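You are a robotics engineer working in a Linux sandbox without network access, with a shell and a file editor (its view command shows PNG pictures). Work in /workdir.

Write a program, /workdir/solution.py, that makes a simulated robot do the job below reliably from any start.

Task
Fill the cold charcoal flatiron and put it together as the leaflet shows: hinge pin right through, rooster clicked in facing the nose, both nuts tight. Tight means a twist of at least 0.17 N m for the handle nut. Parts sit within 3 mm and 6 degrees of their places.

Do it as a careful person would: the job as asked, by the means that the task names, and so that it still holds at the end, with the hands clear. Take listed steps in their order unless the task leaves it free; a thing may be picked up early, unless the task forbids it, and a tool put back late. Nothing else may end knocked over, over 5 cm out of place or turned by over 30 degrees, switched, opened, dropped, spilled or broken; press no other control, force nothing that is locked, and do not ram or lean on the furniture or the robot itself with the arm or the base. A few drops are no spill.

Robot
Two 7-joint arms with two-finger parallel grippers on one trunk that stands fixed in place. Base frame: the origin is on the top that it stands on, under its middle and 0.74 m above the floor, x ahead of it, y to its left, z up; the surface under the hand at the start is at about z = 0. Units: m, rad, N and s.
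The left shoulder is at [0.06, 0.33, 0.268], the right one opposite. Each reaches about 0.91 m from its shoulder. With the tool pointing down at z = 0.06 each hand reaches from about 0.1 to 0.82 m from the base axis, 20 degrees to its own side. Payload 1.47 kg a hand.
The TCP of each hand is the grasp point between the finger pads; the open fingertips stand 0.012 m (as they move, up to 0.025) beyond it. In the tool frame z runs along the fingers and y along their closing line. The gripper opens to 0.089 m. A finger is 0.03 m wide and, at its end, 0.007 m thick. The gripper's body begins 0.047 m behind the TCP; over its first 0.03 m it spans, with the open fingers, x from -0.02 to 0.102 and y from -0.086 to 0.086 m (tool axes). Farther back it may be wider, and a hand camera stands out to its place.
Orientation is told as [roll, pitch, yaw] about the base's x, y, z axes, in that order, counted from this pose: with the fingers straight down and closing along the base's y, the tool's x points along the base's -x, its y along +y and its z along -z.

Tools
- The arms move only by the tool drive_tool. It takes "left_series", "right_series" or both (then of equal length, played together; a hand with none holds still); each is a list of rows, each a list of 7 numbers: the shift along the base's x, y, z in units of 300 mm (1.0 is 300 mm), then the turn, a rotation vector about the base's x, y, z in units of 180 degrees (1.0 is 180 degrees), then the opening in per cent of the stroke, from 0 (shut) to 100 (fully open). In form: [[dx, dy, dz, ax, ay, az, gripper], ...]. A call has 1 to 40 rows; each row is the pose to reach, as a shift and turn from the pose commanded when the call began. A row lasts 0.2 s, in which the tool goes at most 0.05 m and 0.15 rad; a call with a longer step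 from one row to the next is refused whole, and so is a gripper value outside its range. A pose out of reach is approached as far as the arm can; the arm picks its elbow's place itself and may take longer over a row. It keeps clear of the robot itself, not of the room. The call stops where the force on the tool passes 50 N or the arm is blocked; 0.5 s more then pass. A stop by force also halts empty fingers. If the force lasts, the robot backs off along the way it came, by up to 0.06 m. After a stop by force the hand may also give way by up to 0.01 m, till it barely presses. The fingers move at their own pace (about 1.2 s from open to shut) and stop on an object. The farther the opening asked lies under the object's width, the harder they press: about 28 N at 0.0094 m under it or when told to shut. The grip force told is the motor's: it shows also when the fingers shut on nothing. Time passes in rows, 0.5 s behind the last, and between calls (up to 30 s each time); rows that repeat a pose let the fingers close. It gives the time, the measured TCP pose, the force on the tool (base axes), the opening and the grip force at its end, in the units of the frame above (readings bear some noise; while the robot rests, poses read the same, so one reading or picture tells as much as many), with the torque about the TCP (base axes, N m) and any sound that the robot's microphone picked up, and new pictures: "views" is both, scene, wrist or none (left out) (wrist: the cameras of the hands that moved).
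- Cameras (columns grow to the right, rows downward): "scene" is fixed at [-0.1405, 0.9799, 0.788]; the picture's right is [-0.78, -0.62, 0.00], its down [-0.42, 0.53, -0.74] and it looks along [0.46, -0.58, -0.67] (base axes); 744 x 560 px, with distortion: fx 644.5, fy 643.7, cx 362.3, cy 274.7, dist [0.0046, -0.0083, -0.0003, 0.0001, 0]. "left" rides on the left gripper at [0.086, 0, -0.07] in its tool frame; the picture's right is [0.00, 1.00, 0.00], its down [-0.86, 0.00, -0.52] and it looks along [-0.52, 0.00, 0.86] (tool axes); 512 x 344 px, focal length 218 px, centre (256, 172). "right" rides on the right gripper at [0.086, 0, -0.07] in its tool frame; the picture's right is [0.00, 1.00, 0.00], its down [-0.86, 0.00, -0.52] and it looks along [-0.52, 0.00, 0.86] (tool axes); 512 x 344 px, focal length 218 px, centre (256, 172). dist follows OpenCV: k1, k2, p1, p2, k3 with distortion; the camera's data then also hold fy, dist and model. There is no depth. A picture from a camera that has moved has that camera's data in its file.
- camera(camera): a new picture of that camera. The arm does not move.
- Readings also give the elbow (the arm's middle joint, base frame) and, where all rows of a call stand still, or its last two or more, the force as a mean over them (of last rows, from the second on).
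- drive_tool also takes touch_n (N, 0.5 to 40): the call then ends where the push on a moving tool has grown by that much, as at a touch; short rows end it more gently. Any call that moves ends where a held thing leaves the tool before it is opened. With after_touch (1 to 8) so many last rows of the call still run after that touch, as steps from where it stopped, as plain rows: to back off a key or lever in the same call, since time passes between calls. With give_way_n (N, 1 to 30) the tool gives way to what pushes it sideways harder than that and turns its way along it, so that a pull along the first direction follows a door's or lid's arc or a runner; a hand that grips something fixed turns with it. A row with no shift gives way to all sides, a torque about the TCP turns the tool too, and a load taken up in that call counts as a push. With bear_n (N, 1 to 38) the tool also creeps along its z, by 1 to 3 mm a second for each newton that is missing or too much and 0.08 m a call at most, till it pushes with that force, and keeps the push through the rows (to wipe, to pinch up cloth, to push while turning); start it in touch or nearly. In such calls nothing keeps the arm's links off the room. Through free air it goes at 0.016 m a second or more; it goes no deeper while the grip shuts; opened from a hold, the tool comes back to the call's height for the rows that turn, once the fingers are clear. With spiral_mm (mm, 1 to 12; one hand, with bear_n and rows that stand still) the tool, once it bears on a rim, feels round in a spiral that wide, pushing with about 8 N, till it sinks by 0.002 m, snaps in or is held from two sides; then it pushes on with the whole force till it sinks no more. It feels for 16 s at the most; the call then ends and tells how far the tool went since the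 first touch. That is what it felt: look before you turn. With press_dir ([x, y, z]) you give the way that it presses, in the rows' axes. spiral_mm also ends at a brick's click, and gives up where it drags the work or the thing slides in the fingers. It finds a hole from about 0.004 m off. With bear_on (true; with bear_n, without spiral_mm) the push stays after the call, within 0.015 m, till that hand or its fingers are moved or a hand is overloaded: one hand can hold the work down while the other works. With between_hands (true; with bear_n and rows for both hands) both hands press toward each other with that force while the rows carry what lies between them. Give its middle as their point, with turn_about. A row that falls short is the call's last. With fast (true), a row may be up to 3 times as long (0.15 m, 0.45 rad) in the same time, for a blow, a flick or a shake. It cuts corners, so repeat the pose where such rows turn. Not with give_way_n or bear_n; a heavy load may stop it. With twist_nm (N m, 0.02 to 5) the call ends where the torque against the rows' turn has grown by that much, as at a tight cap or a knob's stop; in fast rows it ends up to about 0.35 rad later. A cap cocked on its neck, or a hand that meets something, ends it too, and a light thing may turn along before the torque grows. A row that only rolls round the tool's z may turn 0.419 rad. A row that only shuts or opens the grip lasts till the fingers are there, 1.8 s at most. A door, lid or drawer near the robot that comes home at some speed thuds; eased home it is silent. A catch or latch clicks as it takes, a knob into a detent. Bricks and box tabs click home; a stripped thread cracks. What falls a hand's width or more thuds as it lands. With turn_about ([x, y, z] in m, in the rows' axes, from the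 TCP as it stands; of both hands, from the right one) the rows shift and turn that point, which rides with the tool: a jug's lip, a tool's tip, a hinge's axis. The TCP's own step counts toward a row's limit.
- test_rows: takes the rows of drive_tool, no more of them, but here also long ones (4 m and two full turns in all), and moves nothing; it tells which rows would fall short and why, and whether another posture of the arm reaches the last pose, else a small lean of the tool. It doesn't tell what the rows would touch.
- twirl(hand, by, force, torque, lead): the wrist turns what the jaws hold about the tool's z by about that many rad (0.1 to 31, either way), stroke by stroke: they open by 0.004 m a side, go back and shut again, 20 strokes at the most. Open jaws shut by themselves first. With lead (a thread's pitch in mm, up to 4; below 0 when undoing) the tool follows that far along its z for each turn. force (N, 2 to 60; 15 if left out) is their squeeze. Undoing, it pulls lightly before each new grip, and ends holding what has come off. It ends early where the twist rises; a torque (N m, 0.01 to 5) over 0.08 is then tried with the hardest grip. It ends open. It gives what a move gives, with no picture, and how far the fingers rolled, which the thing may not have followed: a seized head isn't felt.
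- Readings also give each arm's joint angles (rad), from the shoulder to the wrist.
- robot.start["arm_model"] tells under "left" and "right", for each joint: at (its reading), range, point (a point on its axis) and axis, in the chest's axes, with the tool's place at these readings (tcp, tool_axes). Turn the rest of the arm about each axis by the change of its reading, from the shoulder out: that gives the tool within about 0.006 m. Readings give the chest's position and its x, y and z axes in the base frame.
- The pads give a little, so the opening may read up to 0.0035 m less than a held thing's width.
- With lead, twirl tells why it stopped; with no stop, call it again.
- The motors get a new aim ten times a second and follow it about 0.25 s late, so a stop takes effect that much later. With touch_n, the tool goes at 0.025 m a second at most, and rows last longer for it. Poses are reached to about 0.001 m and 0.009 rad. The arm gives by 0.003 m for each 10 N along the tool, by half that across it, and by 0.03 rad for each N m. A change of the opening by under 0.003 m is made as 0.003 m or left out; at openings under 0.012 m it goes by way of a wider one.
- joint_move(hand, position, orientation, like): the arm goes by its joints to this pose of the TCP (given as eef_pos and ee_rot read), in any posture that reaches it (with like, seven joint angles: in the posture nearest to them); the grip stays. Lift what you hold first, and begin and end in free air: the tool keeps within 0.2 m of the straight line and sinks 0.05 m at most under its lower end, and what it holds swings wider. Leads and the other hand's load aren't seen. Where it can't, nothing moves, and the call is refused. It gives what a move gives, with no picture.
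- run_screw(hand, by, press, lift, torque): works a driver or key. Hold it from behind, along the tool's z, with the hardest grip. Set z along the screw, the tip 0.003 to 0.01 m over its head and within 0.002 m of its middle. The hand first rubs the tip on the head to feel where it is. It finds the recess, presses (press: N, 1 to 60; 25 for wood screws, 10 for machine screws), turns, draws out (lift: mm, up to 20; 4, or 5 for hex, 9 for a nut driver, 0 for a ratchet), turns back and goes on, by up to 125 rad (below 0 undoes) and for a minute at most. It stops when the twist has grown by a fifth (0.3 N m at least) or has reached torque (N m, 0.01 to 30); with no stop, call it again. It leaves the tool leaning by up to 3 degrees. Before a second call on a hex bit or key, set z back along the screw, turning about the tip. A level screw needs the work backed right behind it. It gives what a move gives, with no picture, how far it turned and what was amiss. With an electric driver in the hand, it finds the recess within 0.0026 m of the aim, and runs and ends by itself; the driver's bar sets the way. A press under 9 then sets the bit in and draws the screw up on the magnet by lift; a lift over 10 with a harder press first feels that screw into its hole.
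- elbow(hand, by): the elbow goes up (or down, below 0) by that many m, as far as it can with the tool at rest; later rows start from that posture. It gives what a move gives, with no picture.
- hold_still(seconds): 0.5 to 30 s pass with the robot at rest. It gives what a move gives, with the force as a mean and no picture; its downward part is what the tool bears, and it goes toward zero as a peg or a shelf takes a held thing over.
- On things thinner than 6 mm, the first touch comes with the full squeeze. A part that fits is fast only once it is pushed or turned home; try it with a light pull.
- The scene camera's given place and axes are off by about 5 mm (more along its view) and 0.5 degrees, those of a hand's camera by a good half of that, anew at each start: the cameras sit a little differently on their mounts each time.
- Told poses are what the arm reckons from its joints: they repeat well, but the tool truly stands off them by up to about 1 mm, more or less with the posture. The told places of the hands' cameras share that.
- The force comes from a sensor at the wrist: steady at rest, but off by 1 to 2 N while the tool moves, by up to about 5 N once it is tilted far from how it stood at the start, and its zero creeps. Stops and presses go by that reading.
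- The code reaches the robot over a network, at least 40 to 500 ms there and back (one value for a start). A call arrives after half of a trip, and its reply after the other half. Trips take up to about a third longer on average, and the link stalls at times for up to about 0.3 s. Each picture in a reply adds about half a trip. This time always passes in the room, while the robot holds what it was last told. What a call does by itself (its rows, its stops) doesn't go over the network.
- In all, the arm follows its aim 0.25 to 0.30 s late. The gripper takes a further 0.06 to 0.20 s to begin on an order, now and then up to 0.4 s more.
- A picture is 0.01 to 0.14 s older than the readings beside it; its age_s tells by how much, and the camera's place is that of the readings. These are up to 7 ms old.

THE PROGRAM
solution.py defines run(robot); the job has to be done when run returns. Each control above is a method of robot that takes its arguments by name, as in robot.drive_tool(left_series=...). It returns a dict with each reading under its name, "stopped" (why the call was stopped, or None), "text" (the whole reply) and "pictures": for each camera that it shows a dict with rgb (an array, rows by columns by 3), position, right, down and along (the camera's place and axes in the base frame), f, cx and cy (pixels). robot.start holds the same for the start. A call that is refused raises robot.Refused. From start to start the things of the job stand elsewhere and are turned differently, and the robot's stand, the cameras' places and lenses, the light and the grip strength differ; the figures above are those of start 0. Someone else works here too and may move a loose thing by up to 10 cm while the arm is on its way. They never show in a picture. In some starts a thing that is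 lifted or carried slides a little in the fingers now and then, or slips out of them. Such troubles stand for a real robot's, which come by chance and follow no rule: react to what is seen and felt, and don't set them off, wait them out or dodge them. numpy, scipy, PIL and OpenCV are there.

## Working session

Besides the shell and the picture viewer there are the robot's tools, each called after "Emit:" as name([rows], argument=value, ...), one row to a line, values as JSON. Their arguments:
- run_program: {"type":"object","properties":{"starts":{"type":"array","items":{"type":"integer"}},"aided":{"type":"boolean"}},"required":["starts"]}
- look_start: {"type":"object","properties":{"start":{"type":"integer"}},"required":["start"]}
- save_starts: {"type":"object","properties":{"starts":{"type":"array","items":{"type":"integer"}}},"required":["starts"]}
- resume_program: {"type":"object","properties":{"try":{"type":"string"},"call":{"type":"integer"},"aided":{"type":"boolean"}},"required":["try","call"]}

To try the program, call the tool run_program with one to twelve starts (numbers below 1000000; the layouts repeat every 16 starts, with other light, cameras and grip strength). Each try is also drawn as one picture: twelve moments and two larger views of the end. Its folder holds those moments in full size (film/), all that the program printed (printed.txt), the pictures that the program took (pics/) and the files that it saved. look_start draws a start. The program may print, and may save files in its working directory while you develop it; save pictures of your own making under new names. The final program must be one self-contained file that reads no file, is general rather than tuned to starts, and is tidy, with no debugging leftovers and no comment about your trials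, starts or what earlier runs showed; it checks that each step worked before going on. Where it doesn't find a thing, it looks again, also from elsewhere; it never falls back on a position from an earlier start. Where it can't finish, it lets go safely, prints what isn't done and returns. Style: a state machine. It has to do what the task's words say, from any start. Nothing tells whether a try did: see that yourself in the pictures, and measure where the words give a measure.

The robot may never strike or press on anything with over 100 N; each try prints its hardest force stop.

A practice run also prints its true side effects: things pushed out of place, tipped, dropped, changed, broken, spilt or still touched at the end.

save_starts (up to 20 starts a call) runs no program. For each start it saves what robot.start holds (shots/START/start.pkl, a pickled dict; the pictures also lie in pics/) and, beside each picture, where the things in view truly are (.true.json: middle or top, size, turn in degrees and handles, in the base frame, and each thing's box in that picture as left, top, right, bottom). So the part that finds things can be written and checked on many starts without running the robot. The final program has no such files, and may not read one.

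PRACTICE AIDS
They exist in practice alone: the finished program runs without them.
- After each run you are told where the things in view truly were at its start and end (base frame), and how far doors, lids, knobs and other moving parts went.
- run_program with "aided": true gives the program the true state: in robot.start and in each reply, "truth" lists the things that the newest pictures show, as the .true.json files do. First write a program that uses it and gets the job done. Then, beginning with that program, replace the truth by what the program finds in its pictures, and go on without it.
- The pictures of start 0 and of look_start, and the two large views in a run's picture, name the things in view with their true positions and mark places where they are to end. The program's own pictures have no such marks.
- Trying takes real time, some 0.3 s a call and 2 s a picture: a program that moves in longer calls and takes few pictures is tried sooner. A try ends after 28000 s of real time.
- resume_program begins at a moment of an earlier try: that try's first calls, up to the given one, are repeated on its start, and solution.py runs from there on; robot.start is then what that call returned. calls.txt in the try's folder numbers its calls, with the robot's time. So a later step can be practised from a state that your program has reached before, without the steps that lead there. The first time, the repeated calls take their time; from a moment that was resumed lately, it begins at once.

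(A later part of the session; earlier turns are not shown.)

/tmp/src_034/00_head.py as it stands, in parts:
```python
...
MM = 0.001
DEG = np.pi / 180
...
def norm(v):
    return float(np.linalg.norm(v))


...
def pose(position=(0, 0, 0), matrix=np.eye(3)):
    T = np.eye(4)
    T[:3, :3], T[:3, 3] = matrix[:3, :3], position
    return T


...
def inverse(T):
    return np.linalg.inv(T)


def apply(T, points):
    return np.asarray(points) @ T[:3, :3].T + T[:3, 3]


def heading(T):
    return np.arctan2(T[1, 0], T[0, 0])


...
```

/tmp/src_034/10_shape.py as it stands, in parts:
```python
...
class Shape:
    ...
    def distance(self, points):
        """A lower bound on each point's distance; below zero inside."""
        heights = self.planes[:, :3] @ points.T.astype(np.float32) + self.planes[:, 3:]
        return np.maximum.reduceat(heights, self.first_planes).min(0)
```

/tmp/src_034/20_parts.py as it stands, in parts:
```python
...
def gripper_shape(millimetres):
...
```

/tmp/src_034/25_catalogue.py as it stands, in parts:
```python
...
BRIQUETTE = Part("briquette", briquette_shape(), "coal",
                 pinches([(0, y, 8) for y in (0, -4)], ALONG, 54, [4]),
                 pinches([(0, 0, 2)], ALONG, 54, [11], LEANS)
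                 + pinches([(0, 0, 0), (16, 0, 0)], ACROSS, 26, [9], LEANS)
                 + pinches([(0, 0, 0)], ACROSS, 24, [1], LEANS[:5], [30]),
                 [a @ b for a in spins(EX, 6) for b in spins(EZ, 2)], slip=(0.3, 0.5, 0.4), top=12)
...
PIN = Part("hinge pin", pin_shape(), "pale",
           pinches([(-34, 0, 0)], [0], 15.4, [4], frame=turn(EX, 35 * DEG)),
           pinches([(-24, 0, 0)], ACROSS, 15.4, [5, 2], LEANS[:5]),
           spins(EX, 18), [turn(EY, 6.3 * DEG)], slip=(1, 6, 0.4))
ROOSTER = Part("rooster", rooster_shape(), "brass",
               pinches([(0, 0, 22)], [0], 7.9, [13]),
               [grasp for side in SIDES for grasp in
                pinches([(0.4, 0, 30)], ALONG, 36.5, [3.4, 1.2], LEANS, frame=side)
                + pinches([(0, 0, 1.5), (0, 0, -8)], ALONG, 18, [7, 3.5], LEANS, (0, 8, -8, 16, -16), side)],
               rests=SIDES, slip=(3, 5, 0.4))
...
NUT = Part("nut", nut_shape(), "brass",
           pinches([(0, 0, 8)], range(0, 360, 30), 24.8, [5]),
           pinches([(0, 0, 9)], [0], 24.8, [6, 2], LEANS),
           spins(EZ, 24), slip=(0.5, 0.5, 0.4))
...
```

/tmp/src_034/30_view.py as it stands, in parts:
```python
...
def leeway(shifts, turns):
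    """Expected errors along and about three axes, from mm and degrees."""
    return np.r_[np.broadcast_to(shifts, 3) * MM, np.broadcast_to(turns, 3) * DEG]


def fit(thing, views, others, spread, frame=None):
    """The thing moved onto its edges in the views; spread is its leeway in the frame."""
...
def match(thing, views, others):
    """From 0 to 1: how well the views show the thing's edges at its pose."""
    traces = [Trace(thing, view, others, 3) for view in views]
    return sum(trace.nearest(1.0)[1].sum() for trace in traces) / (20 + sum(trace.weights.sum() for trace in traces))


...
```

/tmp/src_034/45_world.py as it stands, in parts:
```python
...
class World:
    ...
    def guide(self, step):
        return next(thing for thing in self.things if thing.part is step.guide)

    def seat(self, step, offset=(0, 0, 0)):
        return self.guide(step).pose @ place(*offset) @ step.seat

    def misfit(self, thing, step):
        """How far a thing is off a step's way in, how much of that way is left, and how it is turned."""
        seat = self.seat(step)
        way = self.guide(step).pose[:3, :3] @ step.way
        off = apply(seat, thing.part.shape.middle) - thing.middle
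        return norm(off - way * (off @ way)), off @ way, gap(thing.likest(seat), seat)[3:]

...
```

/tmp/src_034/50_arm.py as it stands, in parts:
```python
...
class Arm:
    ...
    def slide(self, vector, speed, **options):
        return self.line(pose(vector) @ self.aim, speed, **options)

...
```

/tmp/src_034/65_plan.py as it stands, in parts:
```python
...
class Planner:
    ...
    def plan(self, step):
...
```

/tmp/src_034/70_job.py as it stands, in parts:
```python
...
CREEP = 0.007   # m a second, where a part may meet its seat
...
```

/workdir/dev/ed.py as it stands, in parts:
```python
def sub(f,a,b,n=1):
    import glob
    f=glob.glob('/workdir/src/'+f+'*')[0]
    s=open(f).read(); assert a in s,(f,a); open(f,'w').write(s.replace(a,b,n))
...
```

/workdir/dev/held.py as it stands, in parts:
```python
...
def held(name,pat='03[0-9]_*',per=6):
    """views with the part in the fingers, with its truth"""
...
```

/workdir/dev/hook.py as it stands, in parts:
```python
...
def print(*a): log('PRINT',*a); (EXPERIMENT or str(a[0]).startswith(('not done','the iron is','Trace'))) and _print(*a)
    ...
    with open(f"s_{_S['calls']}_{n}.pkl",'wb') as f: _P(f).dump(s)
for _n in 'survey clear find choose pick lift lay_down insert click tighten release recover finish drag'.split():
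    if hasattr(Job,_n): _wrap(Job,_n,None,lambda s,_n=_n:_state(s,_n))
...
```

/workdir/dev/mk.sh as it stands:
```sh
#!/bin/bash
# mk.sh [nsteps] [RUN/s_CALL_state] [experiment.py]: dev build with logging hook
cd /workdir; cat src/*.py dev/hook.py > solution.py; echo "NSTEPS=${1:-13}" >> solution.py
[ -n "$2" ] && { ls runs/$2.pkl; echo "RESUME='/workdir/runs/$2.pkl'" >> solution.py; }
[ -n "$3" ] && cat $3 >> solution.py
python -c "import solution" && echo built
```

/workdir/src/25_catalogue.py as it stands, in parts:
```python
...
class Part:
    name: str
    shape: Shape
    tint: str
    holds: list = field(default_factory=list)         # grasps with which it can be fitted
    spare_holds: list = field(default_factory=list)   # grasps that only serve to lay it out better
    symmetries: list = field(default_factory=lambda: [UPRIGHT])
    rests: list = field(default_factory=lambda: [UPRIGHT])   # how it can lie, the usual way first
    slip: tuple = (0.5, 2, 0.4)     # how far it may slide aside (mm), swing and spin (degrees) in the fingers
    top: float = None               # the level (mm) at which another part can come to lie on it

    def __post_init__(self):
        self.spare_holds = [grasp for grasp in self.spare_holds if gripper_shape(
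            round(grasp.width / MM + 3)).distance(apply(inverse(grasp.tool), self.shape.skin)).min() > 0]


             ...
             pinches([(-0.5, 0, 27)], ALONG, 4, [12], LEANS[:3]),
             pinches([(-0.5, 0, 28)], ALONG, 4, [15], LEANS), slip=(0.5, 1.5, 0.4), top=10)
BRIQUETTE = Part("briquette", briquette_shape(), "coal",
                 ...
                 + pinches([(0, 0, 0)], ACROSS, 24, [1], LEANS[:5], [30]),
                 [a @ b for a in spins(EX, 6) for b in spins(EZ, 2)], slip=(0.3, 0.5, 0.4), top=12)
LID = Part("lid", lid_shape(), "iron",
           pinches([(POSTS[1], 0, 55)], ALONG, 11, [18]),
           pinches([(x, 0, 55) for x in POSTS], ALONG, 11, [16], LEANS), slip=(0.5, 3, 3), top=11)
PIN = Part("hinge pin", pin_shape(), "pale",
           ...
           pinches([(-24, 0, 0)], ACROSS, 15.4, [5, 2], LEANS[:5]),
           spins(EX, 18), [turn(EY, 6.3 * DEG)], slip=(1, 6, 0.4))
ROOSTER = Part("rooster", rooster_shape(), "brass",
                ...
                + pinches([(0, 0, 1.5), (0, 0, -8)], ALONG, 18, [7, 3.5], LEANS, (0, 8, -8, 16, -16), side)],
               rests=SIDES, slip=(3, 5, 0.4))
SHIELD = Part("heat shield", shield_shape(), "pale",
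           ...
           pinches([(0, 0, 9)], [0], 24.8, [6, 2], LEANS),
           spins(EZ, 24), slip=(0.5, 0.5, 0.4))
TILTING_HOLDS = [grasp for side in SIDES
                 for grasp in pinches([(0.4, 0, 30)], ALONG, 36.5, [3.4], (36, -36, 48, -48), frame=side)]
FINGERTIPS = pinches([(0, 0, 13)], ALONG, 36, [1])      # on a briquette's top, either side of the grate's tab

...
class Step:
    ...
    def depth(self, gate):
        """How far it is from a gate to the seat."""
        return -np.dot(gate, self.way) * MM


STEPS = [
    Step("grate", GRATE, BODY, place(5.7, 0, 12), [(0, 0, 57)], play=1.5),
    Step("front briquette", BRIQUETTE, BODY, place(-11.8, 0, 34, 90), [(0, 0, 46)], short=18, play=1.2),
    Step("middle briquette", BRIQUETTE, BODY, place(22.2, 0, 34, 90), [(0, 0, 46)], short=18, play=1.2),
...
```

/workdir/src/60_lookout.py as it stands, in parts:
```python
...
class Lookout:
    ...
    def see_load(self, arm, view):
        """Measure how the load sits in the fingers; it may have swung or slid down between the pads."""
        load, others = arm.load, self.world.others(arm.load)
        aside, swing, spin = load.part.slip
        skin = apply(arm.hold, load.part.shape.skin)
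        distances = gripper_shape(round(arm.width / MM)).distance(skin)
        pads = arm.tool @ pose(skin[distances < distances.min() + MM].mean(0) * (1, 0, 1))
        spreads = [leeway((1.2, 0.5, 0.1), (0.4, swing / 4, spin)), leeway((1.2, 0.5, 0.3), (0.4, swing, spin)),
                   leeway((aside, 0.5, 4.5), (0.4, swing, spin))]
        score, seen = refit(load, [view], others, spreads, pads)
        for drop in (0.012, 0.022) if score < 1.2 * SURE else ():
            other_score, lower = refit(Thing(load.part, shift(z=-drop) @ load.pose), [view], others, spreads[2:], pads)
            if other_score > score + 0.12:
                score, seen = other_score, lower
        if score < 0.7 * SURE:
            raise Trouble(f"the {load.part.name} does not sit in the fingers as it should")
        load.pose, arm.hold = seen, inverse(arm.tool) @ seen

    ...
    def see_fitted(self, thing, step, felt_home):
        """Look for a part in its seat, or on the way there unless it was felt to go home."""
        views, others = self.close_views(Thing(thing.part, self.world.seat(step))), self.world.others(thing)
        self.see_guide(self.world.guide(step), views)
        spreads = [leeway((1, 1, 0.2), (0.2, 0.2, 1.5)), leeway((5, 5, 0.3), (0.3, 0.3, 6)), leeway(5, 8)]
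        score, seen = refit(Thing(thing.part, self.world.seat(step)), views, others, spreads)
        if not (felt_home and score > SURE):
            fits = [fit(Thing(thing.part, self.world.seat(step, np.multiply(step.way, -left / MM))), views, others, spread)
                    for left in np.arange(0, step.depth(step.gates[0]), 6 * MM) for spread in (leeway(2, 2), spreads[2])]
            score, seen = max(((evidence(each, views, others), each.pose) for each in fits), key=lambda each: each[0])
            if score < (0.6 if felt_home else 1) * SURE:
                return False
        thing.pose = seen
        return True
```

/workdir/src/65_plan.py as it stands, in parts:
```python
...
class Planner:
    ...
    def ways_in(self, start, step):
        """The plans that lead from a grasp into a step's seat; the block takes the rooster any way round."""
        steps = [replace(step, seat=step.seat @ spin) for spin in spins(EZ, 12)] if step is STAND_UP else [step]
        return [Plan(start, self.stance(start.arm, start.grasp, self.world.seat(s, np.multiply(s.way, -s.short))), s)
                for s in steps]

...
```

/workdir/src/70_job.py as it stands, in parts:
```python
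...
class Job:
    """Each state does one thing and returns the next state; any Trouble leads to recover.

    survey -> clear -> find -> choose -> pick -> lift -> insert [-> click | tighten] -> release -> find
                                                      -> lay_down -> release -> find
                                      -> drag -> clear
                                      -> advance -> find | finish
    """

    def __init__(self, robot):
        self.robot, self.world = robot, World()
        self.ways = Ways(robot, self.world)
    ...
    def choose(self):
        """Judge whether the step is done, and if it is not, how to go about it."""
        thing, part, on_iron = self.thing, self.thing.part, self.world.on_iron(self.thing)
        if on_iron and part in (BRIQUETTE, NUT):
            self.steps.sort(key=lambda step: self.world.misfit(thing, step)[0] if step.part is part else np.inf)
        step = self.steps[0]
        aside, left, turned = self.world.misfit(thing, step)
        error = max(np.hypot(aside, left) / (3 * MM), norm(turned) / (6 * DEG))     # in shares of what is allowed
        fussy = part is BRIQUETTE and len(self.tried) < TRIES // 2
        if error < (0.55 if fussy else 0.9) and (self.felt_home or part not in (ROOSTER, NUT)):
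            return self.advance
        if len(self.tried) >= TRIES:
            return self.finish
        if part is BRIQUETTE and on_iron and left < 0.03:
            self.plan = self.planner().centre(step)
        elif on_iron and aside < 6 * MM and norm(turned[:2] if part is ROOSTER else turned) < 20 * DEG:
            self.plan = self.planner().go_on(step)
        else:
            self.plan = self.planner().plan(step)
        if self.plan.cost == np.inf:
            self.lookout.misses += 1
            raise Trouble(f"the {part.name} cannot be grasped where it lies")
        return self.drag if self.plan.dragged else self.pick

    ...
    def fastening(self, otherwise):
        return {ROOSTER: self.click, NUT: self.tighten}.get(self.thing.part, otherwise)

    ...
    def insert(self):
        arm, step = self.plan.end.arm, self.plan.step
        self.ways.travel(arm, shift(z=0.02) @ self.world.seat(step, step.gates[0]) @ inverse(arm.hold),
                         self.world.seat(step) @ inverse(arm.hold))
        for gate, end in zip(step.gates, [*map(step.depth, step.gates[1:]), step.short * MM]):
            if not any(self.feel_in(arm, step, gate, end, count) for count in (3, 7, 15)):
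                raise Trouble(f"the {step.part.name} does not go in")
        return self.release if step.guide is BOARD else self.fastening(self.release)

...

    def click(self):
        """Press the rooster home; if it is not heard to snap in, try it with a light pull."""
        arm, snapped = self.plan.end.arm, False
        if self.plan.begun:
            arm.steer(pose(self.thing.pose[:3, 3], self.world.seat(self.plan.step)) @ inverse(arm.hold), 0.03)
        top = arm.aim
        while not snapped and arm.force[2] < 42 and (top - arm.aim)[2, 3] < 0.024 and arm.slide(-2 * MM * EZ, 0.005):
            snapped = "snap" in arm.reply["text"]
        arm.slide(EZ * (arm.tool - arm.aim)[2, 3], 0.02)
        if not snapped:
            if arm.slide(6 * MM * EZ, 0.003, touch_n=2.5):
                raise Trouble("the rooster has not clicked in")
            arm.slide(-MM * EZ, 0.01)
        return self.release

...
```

```bash
cd /workdir && sed -n 95,229p src/30_view.py; cat dev/held.py; cat dev/ed.py
```

```text
class Trace:
    """A thing's visible edge points in a view, and the picture's edges across each of them."""

    def __init__(self, thing, view, others, reach):
        shape, eye = thing.part.shape, view.eye
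        facing = shape.facing(apply(inverse(thing.pose), eye[:3, 3]))
        chosen = facing[view.sees(apply(thing.pose, shape.points[facing]), [thing, *others])]
        self.points = apply(thing.pose, shape.points[chosen])
        seen = apply(inverse(eye), self.points)
        slopes, scale = seen[:, :2] / seen[:, 2:], view.focal / seen[:, 2:]
        along = shape.tangents[chosen] @ thing.pose[:3, :3].T @ eye[:3, :3]
        along = (along[:, :2] - slopes * along[:, 2:]) * scale
        across = unit(along)[:, ::-1] * (1, -1)
        self.uv = slopes * view.focal + view.centre
        self.weights = shape.weights[chosen] * shape.spacing * np.linalg.norm(along, axis=1)
        self.rates = np.c_[across, -(across * slopes).sum(1)] * scale @ eye[:3, :3].T
        self.steps = np.arange(-reach, reach + 0.01, PROFILE_STEP)
        self.offsets = self.strengths = np.zeros((0, len(self.steps)))
        if len(chosen):
            self.measure(view, across)

    def measure(self, view, across):
        steps = np.arange(self.steps[0] - 1, self.steps[-1] + 1.01, PROFILE_STEP)
        line = self.uv[:, None] + across[:, None] * steps[:, None]
        aside = across[:, None, ::-1] * (0.8, -0.8)
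        one, other = sample(view.contrast, line + aside), sample(view.contrast, line - aside)
        slope = np.linalg.norm((one + other)[:, 2:] - (one + other)[:, :-2], axis=2) / 2
        askew = np.linalg.norm((one - other)[:, 2:-2], axis=2) / 1.6
        before, here, after = slope[:, :-2], slope[:, 1:-1], slope[:, 2:]
        peak = (here >= before) & (here > after) & (sample(view.clear, line[:, 2:-2]) > 0.5)
        self.strengths = peak * firmness(here) * np.exp(-(2 * askew / (here + 1e-6)) ** 2)
        bend = np.minimum(before - 2 * here + after, -1e-6)
        self.offsets = self.steps + peak * PROFILE_STEP * (before - after) / (2 * bend)

    def motion(self, frame):
        """Pixels across each edge for each unit of the thing's shift and turn in a frame."""
        return np.c_[self.rates @ frame[:3, :3], np.cross(self.points - frame[:3, 3], self.rates) @ frame[:3, :3]]

    def nearest(self, width):
        """For each point the offset of the likeliest edge, and how much that edge counts."""
        merit = self.strengths * np.exp(-0.5 * (self.offsets / width) ** 2)
        best = (np.arange(len(merit)), merit.argmax(1))
        return self.offsets[best], merit[best] * self.weights

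    def gains(self, frame, moves, width):
        """How much edge the thing would meet after each of the moves."""
        kernel = np.exp(-0.5 * ((self.steps[:, None] - self.steps) / width) ** 2).astype(np.float32)
        some = slice(None, None, 1 + len(self.points) // 250)
        table = np.sqrt(np.sqrt(self.strengths[some] ** 4 @ kernel ** 4)) * self.weights[some, None]
        table = np.pad(table, ((0, 0), (1, 1)))
        column = (self.motion(frame)[some].astype(np.float32) @ moves.T - self.steps[0]) / PROFILE_STEP + 1.5
        return np.take_along_axis(table, np.clip(column, 0, len(self.steps) + 1).astype(int), 1).sum(0) * some.step


def moved(T, frame, step):
    return frame @ nudge(UPRIGHT, step) @ inverse(frame) @ T


def leeway(shifts, turns):
    """Expected errors along and about three axes, from mm and degrees."""
    return np.r_[np.broadcast_to(shifts, 3) * MM, np.broadcast_to(turns, 3) * DEG]


def fit(thing, views, others, spread, frame=None):
    """The thing moved onto its edges in the views; spread is its leeway in the frame."""
    frame = pose(thing.middle) if frame is None else frame
    scale = max(view.focal / norm(thing.middle - view.eye[:3, 3]) for view in views)
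    pixels = scale * np.hypot(spread[:3].max(), 0.7 * thing.part.shape.radius * spread[3:].max())
    total = np.zeros(6)

    def traces(reach):
        trial = Thing(thing.part, moved(thing.pose, frame, total))
        return [Trace(trial, view, others, reach) for view in views]

    for share in (1, 0.4, 0.16):
        if pixels * share > 0.5:
            moves, found = SCATTER * np.float32(spread * share), traces(int(2.5 * pixels * share) + 3)
            gains = sum(trace.gains(frame, moves, max(0.8, 0.3 * pixels * share)) for trace in found)
            gains = gains / (sum(trace.weights.sum() for trace in found) + 1e-9)
            total = total + moves[np.argmax(gains - 0.004 * (((total + moves) / spread) ** 2).sum(1))]
    for width in (1.3, 1.0, 0.8, 0.8):
        normal, pull = np.diag(spread ** -2.0), -total / spread ** 2
        for trace in traces(3):
            motion, (offsets, weights) = trace.motion(frame), trace.nearest(width)
            normal += EDGE_WORTH * motion.T @ (motion * weights[:, None])
            pull += EDGE_WORTH * motion.T @ (weights * offsets)
        total = total + np.linalg.solve(normal, pull)
    return Thing(thing.part, moved(thing.pose, frame, total))


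EDGE_WORTH = 0.15   # weight of one pixel's length of edge, as an inverse variance


def match(thing, views, others):
    """From 0 to 1: how well the views show the thing's edges at its pose."""
    traces = [Trace(thing, view, others, 3) for view in views]
    return sum(trace.nearest(1.0)[1].sum() for trace in traces) / (20 + sum(trace.weights.sum() for trace in traces))


def evidence(thing, views, others):
    """Like match, but the thing's colour has to show as well."""
    tint, inner = 0, thing.inner
    for view in views:
        seen = view.sees(inner, others)
        tint = max(tint, view.likeness(thing.part.tint, view.project(inner))[0] @ seen / (seen.sum() + 1))
    return match(thing, views, others) * min(1, 2.2 * tint)


def refit(thing, views, others, spreads, frame=None):
    """The match and the pose of the best fit; a wider leeway has to match clearly better."""
    fits = [fit(thing, views, others, spread, frame) for spread in spreads]
    scores = [match(each, views, others) for each in fits]
    best = np.argmax(scores - 0.04 * np.arange(len(fits)))
    return scores[best], fits[best].pose


def calibrate(arm, views, things):
    """Adjust a camera's mount, and with it the places of things that stand flat."""
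    spread = np.r_[leeway(3, 0.6), np.tile(leeway((10, 10, 0.03), (0.02, 0.02, 5)), len(things))]
    total = np.zeros(len(spread))
    starts = [thing.pose for thing in things]
    for width in (5, 5, 4, 3, 2.5, 2, 1.5, 1.2, 1, 1, 0.8, 0.8):
        normal, pull = np.diag(spread ** -2.0), -total / spread ** 2
        for view, (i, thing) in product(views, enumerate(things)):
            trace = Trace(thing, view, things[:i] + things[i + 1:], int(2 * width) + 1)
            motion = np.zeros((len(trace.points), len(spread)))
            motion[:, :6], motion[:, 6 * i + 6:6 * i + 12] = -trace.motion(view.eye), trace.motion(thing.pose)
            offsets, weights = trace.nearest(width)
            normal += EDGE_WORTH * motion.T @ (motion * weights[:, None])
            pull += EDGE_WORTH * motion.T @ (weights * offsets)
        total = total + np.linalg.solve(normal, pull)
        arm.mount = CAMERA_MOUNT @ nudge(UPRIGHT, total[:6])
        for thing, start, step in zip(things, starts, total[6:].reshape(-1, 6)):
            thing.pose = start @ nudge(UPRIGHT, step)
__name__='x'; exec(open('/workdir/dev/w.py').read())
import re
def held(name,pat='03[0-9]_*',per=6):
    """views with the part in the fingers, with its truth"""
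    D=[]
    for f in sorted(glob.glob(f'/workdir/runs/{pat}/log.txt')):
        d=f.split('/')[-2]; st=''; c=0
        for l in open(f):
            m=re.match(r'\d+ \d+s (PICK) (.*) cpu',l)
            if m: st=m.group(2); first=True
            m=re.match(r'\d+ \d+s +v(\d+) load',l)
            if m and name in st and c<per:
                v=loadw(d,m.group(1)); T=[t for t in v.w['truth'] if v.load and KIND.get(t['name']) is v.load.part]
                if first: hold=inverse(v.tool)@v.load.pose; first=False
                if T: v.t=min(T,key=lambda t:norm(t['centre']-v.load.middle)); v.tag=d[:3]+d[9:]+'.'+m.group(1); v.hold=hold; D.append(v); c+=1
    return D
def sub(f,a,b,n=1):
    import glob
    f=glob.glob('/workdir/src/'+f+'*')[0]
    s=open(f).read(); assert a in s,(f,a); open(f,'w').write(s.replace(a,b,n))
def cut(f,a,z,b):
    """replace from a up to (not including) z"""
    import glob
    f=glob.glob('/workdir/src/'+f+'*')[0]
    s=open(f).read(); i=s.index(a); j=s.index(z,i+1) if z else len(s); open(f,'w').write(s[:i]+b+s[j:])
```

```bash
cd /workdir && dev/L 034_start20 362 700 | grep -v " tw \|fingers rolled\|in_place\| touch \|guide\|PRINT\| FIND\| PICK\|INSERT\|LAY_DOWN" | cut -c1-150 | head -60
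```

```text
362 v74 FITTED hinge pin True [0.42, 0.44, 0.48] False [-0.3 -1.4 -0.1][0 0 -0.8] TRUE d=[0.4 0.2 1 ] yaw -1/-91 tilt 0/90
372 v76 inspect rooster True 0.45 [165.3 232.1 16.9] TRUE d=[ 0.3 0.1 -0.1] yaw 91/92 tilt 98/98
372 plan left None 2.0+1.6 open 33,33 lean 22 [365.1 532.6 18.4]
380 shut to 0.0075
381 TROUBLE pick the fingers did not close on the rooster [0.47, 0.46]
393 v79 inspect rooster True 0.41 [165.8 232.4 16.9] TRUE d=[ 0.8 0.4 -0.1] yaw 93/93 tilt 98/98
393 plan left None 3.2+3.0 open 24,24 lean 22 [205.3 492.4 18.4]
401 shut to 0.0175
404 v81 load [0.54, 0.53, 0.54] [0 -0.2 0 ][ 0 0 -0.] w 0.0175 TRUE d=[ 0.1 0.5 0 ] yaw 93/93 tilt 98/98
421 v83 inspect rooster True 0.49 [211.1 499.8 17 ] TRUE d=[ 0.1 -0.2 0 ] yaw 139/139 tilt 98/98
421 plan left rooster in its block 0.8+2.6 open 58,58 lean 36 
429 shut to 0.036
432 v85 load [0.4, 0.22, 0.1] [ 0.1 -0.2 0 ][-0.1 0.1 -0.1] w 0.036 TRUE d=[-2.9 0 0.6] yaw 139/144 tilt 98/98
436 v86 load [0.36, 0.33, 0.18] [ 0.8 -0.1 0.1][0 0.1 -0.1] w 0.0356 TRUE d=[ 3.2 -0.4 -2 ] yaw -0/0 tilt 0/8
439 v87 load [0.33, 0.31, 0.16] [ 0 0 -0.][0 0 -0.1] w 0.0356 TRUE d=[ 3.2 -0.4 -1.6] yaw -0/0 tilt 0/8
452 NOTIN rooster in its block (0, 0, 27) calls 13 [ 0.7 0 27 ][ 0.3 -0.2 -0.5] F [-0.1 0.3 -1.6]
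454 v88 load [0.33, 0.3, 0.14] [-0.1 0 0 ][0 0 -0.] w 0.0356 TRUE d=[ 3.9 -0.7 -2.1] yaw -1/0 tilt 0/8
483 NOTIN rooster in its block (0, 0, 27) calls 29 [-0.2 -0.5 27.3][-0.2 -0.2 0 ] F [-0.1 -0.3 -1.4]
485 v89 load [0.34, 0.33, 0.14] [0 0 0.][0 0 -0.] w 0.0356 TRUE d=[ 4 -0.7 -2.7] yaw 0/0 tilt 0/8
546 NOTIN rooster in its block (0, 0, 27) calls 61 [-0.5 -0.9 27 ][-0.5 0.1 0.2] F [-0.2 0.6 -1.4]
546 TROUBLE insert the rooster does not go in [0.8, 0.81]
564 v91 inspect rooster True 0.52 [215.6 499.3 16.8] TRUE d=[ 0.6 0.3 -0.2] yaw 147/147 tilt 98/98
564 plan left None 0.2+0.0 open 58,58 lean 0 [322.3 537.7 18.4]
572 shut to 0.0368
573 the held thing left the tool; the commanded pose is now the measured one F [0.2, -0.2, -0.7] z 0.0637 w 0.0
574 TROUBLE lift the rooster has left the fingers [0.51, 0.52]
586 v94 inspect rooster True 0.5 [219.3 504.7 16.8] TRUE d=[ 0.3 -0.3 -0.2] yaw 151/150 tilt 98/98
586 plan left rooster in its block 0.8+2.6 open 58,58 lean 36 
594 shut to 0.0368
597 v96 load [0.51, 0.51, 0.51] [-0.2 0 0.3][0 0.7 0.1] w 0.0368 TRUE d=[-0.5 -1.2 -0.4] yaw 151/150 tilt 97/98
599 the held thing left the tool; the commanded pose is now the measured one F [0.2, -0.2, -0.6] z 0.0822 w 0.0
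600 TROUBLE travel the rooster has left the fingers [0.51, 0.51]
611 v98 inspect rooster False 0.1 [275.6 464.6 16.9] TRUE d=[-24.4 -7.4 -0.1] yaw 98/99 tilt 98/98
636 v103 inspect rooster True 0.5 [300 472.1 16.8] TRUE d=[0 0.1 -0.2] yaw 99/99 tilt 98/98
636 plan left rooster in its block 0.8+2.6 open 58,58 lean 36 
644 shut to 0.0368
647 v105 load [0.54, 0.54, 0.54] [-0.3 0.1 0.3][-0.1 0.7 0 ] w 0.0368 TRUE d=[-0.5 -0.4 -0.4] yaw 99/99 tilt 97/98
651 v106 load [0.53, 0.53, 0.54] [-0.1 -0.1 0.1][-0.1 0.2 -0.1] w 0.0368 TRUE d=[-0.2 0.2 0.1] yaw 0/-1 tilt 0/1
654 v107 load [0.55, 0.54, 0.55] [0 0 0.][-0.1 0.1 0 ] w 0.0368 TRUE d=[ 0.1 -0.4 -0.2] yaw -0/-1 tilt 0/1
656 IN rooster in its block (0, 0, 27) calls 2 [ 0.2 0 5.2][-0.1 -0.2 0.1] F [ 0.1 0.1 -1 ]
669 v109 inspect rooster True 0.47 [367 419.8 43 ] TRUE d=[ 0 -0.2 0 ] yaw -5/-5 tilt 0/0
669 plan left rooster 0.0+1.2 open 30,30 lean 0 
677 shut to 0.0081
680 v111 load [0.57, 0.56, 0.55] [0 0 -0.][ 0 -0.3 0 ] w 0.0081 TRUE d=[-0.3 -0.2 0 ] yaw -5/-5 tilt 0/0
684 v112 load [0.55, 0.55, 0.53] [0 0 -0.][0 -0.2 0 ] w 0.0081 TRUE d=[-0.4 0 -0.2] yaw -90/-90 tilt 0/0
687 v113 load [0.54, 0.58, 0.6] [ 0.1 0 0 ][ 0 0.4 0 ] w 0.0081 TRUE d=[0 -0.1 -0.4] yaw -90/-90 tilt 0/0
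689 IN rooster (0, 0, 26) calls 2 [-0.4 -0.4 1.8][-0.2 0 -0.1] F [-1 2.7 1.9]
689 CLICK rooster 
696 drive_tool heard: snap F [-15.4, -1.5, 30.5] z 0.1096 w 0.0081
```

```bash
cd /workdir && cat > /tmp/t1.py <<'EOF'
exec(open('/workdir/dev/held.py').read())
np.set_printoptions(precision=1,suppress=True)
D=[v for v in held('rooster','034_*',40) if v.w['width']>0.03]
for v in D:
    load=v.load; others=[t for t in v.things if t is not load]; hold=inverse(v.tool)@load.pose
    skin = apply(hold, load.part.shape.skin)
    distances = gripper_shape(round(v.w['width'] / MM)).distance(skin)
    pads = v.tool @ pose(skin[distances < distances.min() + MM].mean(0) * (1, 0, 1))
    s0=match(load,[v],others)
    f=fit(load,[v],others,leeway((1.2,.5,1),(3,3,3)),pads); s1=match(f,[v],others)
    print(v.tag,v.w['width'],f"{s0:.2f} {s1:.2f}",(load.middle-v.t['centre'])*1000,(f.middle-v.t['centre'])*1000,f"tilt {np.degrees(np.arccos(f.pose[2,2])):.0f}/{v.t['tilt']} yaw {heading(f.pose)/DEG:.0f}/{v.t['yaw']:.0f}")
EOF
python /tmp/t1.py | awk 'NR%1==0' | cut -c1-120 | head -60
```

```text
03416.90 0.0367 0.47 0.52 [0.7 0.3 0. ] [ 0.3  0.6 -0. ] tilt 97/98 yaw 13/13
03416.103 0.0367 0.47 0.50 [ 0.3  0.5 -0.7] [ 0.4  0.7 -0.8] tilt 97/98 yaw -118/-118
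03416.104 0.036 0.22 0.48 [-1.2  0.5  0.6] [0.3 0.5 0.3] tilt 4/5 yaw 150/150
03416.105 0.036 0.37 0.47 [-1.6  1.6 -0.1] [-0.2  1.   0.1] tilt 4/5 yaw 150/149
03416.106 0.036 0.36 0.47 [-1.6  1.1 -1. ] [-0.2  0.3 -0.8] tilt 4/5 yaw 151/150
03416.107 0.036 0.36 0.48 [-1.3  0.8 -1.2] [ 0.3 -0.  -1. ] tilt 4/5 yaw 150/149
03416.114 0.0367 0.49 0.52 [ 0.3 -0.5  0.1] [-0.  -0.4  0.3] tilt 98/98 yaw -131/-132
03416.115 0.0367 0.49 0.51 [-0.4  0.8 -0.5] [-0.2  0.7 -0.5] tilt 1/1 yaw 151/151
03416.116 0.0367 0.49 0.49 [-0.5  0.  -0. ] [-0.4  0.   0.2] tilt 0/1 yaw 151/151
03416.117 0.0364 0.31 0.49 [-1.   0.5  0.3] [-0.1  0.2  0.1] tilt 4/5 yaw 150/149
03416.118 0.0364 0.39 0.49 [-1.2  1.1  0.2] [-0.4  0.3  0.1] tilt 4/4 yaw 150/149
03417.93 0.0372 0.37 0.46 [-0.2 -0.2 -0.2] [-0.8 -0.2  0.5] tilt 99/98 yaw 150/152
03417.94 0.0372 0.46 0.51 [ 0.8 -0.5 -1. ] [ 0.1 -0.5 -0.9] tilt 2/1 yaw -151/-151
03417.95 0.0372 0.52 0.55 [ 0.8 -0.5 -0.5] [ 0.5 -0.3 -0.8] tilt 1/1 yaw -151/-151
0342.88 0.0367 0.25 0.56 [ 0.7 -0.9  0.2] [ 0.5 -0.7  1.7] tilt 99/98 yaw 150/151
0342.89 0.0367 0.39 0.51 [ 0.4  0.8 -1.9] [-0.   0.  -2.1] tilt 2/2 yaw -31/-30
0342.90 0.0367 0.49 0.54 [ 0.1  0.1 -0.6] [ 0.1 -0.5 -0.9] tilt 2/1 yaw -30/-30
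0342.91 0.0367 0.53 0.54 [ 0.1 -0.3 -1.4] [ 0.3 -0.5 -1.8] tilt 1/1 yaw -31/-31
03420.85 0.036 0.39 0.56 [-2.8 -0.3  0.6] [-1.1 -1.3  0.4] tilt 97/98 yaw 144/144
03420.86 0.0356 0.32 0.57 [ 3.1  0.  -2.6] [ 0.2 -0.5 -2.1] tilt 8/8 yaw -1/0
03420.87 0.0356 0.33 0.52 [ 3.1 -0.4 -1.6] [ 0.5 -0.3 -1.6] tilt 7/8 yaw -1/0
03420.88 0.0356 0.32 0.54 [ 3.9 -0.7 -2. ] [ 1.  -0.5 -1.9] tilt 7/8 yaw -1/0
03420.89 0.0356 0.34 0.54 [ 3.9 -0.7 -2.7] [ 1.  -0.4 -2.4] tilt 8/8 yaw -0/0
03420.96 0.0368 0.45 0.52 [-0.3 -0.9 -0.4] [-0.4 -0.8 -0.4] tilt 97/98 yaw 150/150
03420.105 0.0368 0.50 0.56 [-0.1 -0.2 -0.5] [-0.4 -0.4 -0.4] tilt 97/98 yaw 99/99
03420.106 0.0368 0.51 0.55 [-0.3  0.2  0.2] [-0.3  0.1 -0. ] tilt 1/1 yaw -1/-1
03420.107 0.0368 0.54 0.56 [ 0.1 -0.4 -0.2] [-0.1 -0.4 -0.4] tilt 1/1 yaw -1/-1
03422.112 0.0368 0.44 0.52 [ 0.6  0.1 -0.6] [ 0.8  0.5 -0.5] tilt 97/98 yaw 51/54
03422.113 0.0368 0.41 0.49 [-0.1 -0.2 -0.2] [ 0.4 -0.1 -0.1] tilt 1/2 yaw -148/-147
03422.114 0.0368 0.44 0.48 [ 0.6 -0.4 -0.5] [ 0.8 -0.2 -0.3] tilt 1/2 yaw -147/-147
03422.115 0.0368 0.44 0.51 [ 0.8 -0.5  0. ] [ 1.  -0.2  0.4] tilt 1/2 yaw -148/-147
03425.100 0.0365 0.37 0.55 [ 2.2 -0.6  0.9] [ 0.7 -0.9 -0.1] tilt 81/82 yaw -3/-3
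03425.101 0.0365 0.31 0.50 [ 1.2 -1.6 -0.2] [-0.2 -1.4  0.6] tilt 3/5 yaw -30/-35
03425.102 0.0365 0.37 0.52 [ 0.8 -1.5  0.7] [-0.5 -0.5  0.5] tilt 4/5 yaw -31/-34
03425.103 0.0365 0.38 0.52 [ 1.2 -1.   0.3] [ 0.  -0.1  0.4] tilt 4/4 yaw -31/-35
03429.97 0.0367 0.53 0.55 [ 0.4 -0.8  1.1] [ 0.6 -0.6  1.2] tilt 79/78 yaw -117/-118
03429.98 0.0367 0.53 0.56 [0.1 0.6 0.3] [0.  0.6 0.2] tilt 1/1 yaw -30/-33
03429.99 0.0367 0.54 0.58 [ 0.4 -0.1  0.2] [ 0.1 -0.6  0.3] tilt 0/1 yaw -29/-33
03431.93 0.0372 0.47 0.52 [0.4 0.4 0.3] [0.3 0.4 0.1] tilt 97/98 yaw 85/86
03431.94 0.0369 0.48 0.52 [-0.3  0.3 -0.1] [-0.3  0.1  0.2] tilt 1/0 yaw -151/-151
03431.95 0.0369 0.47 0.50 [-0.2  0.4 -0.9] [-0.2  0.2 -0.6] tilt 0/1 yaw -151/-151
```

```bash
cd /workdir && cat > /tmp/e.py <<'EOF'
exec(open('/workdir/dev/ed.py').read())
sub('60','''        aside, swing, spin = load.part.slip
''','''        aside, rock, swing, spin = BEAK_SLIP if load.part is ROOSTER and arm.width > 0.03 else load.part.slip
''')
sub('60','''leeway((1.2, 0.5, 0.1), (0.4, swing / 4, spin)), leeway((1.2, 0.5, 0.3), (0.4, swing, spin)),
                   leeway((aside, 0.5, 4.5), (0.4, swing, spin))]''','''leeway((1.2, 0.5, 0.1), (rock, swing / 4, spin)), leeway((1.2, 0.5, 0.3), (rock, swing, spin)),
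                   leeway((aside, 0.5, 4.5), (rock, swing, spin))]''')
sub('25','''    slip: tuple = (0.5, 2, 0.4)     # how far it may slide aside (mm), swing and spin (degrees) in the fingers
    top: float = None               # the level''','''    slip: tuple = (0.5, 0.4, 2, 0.4)    # how far it may slide aside (mm), rock, swing and spin (degrees) when held
    top: float = None                   # the level''')
sub('25','slip=(0.5, 1.5, 0.4)','slip=(0.5, 0.4, 1.5, 0.4)')
sub('25','slip=(0.3, 0.5, 0.4)','slip=(0.3, 0.4, 0.5, 0.4)')
sub('25','slip=(0.5, 3, 3)','slip=(0.5, 0.4, 3, 3)')
sub('25','slip=(1, 6, 0.4)','slip=(1, 0.4, 6, 0.4)')
sub('25','slip=(3, 5, 0.4)','slip=(3, 0.4, 5, 0.4)')
sub('25','slip=(0.5, 0.5, 0.4)','slip=(0.5, 0.4, 0.5, 0.4)')
sub('25','FINGERTIPS =','''BEAK_SLIP = (3, 2.5, 5, 2.5)    # between beak and tail, the rooster can turn every way
FINGERTIPS =''')
sub('70','''        step = self.steps[0]
        aside, left, turned = self.world.misfit(thing, step)
''','''        step = self.steps[0]
        aside, left, turned = self.world.misfit(thing, step)
        if part is PIN and aside < 4 * MM and norm(turned) < 8 * DEG:      # its holes keep it in line
            thing.pose, aside, turned = self.world.seat(step, step.back(left)), 0, np.zeros(3)
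''')
sub('70','fussy = part is BRIQUETTE and','fussy = part in (BRIQUETTE, PIN) and')
sub('25','''        return -np.dot(gate, self.way) * MM
''','''        return -np.dot(gate, self.way) * MM

    def back(self, depth):
        """The place on the way in that is so far from the seat, told like a gate."""
        return np.multiply(self.way, -depth / MM)
''')
sub('60','np.multiply(step.way, -left / MM))','step.back(left))')
sub('65','np.multiply(s.way, -s.short))','s.back(s.short * MM))')
sub('70','{ROOSTER: self.click, NUT: self.tighten}','{PIN: self.push_home, ROOSTER: self.click, NUT: self.tighten}')
sub('70','''    def click(self):''','''    def push_home(self):
        """Push the pin on till its head meets the ear; if it sticks before that, draw it back."""
        arm, step = self.plan.end.arm, self.plan.step
        way = self.world.guide(step).pose[:3, :3] @ step.way
        arm.slide(-1.5 * MM * way, 0.01)
        arm.slide((self.world.misfit(self.thing, step)[1] + 5 * MM) * way, CREEP / 2, touch_n=3.5)
        return self.release if self.world.misfit(self.thing, step)[1] < 4 * MM else self.lift

    def click(self):''')
sub('70','insert [-> click | tighten]','insert [-> push_home | click | tighten]')
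sub('70','for count in (3, 7, 15)','for count in (3, 7, 26)')
EOF
python /tmp/e.py && dev/mk.sh && grep -n "begun" src/*.py
```

```text
built
src/65_plan.py:27:    begun: bool = False     # the part is already on its way in
src/65_plan.py:162:        return replace(self.direct(self.thing.pose, step), begun=True)
src/70_job.py:164:        return self.fastening(self.lift) if self.plan.begun else self.lift
src/70_job.py:172:        if self.plan.begun:
src/70_job.py:247:        if self.plan.begun:
```

```bash
cd /workdir && cat > /tmp/e.py <<'EOF'
exec(open('/workdir/dev/ed.py').read())
sub('70','return self.release if self.world.misfit(self.thing, step)[1] < 4 * MM else self.lift','return self.lift if self.plan.begun and self.world.misfit(self.thing, step)[1] > 5 * MM else self.release')
EOF
python /tmp/e.py && sed -i "s/insert click tighten/insert push_home click tighten/" dev/hook.py && dev/mk.sh
```

```text
built
```

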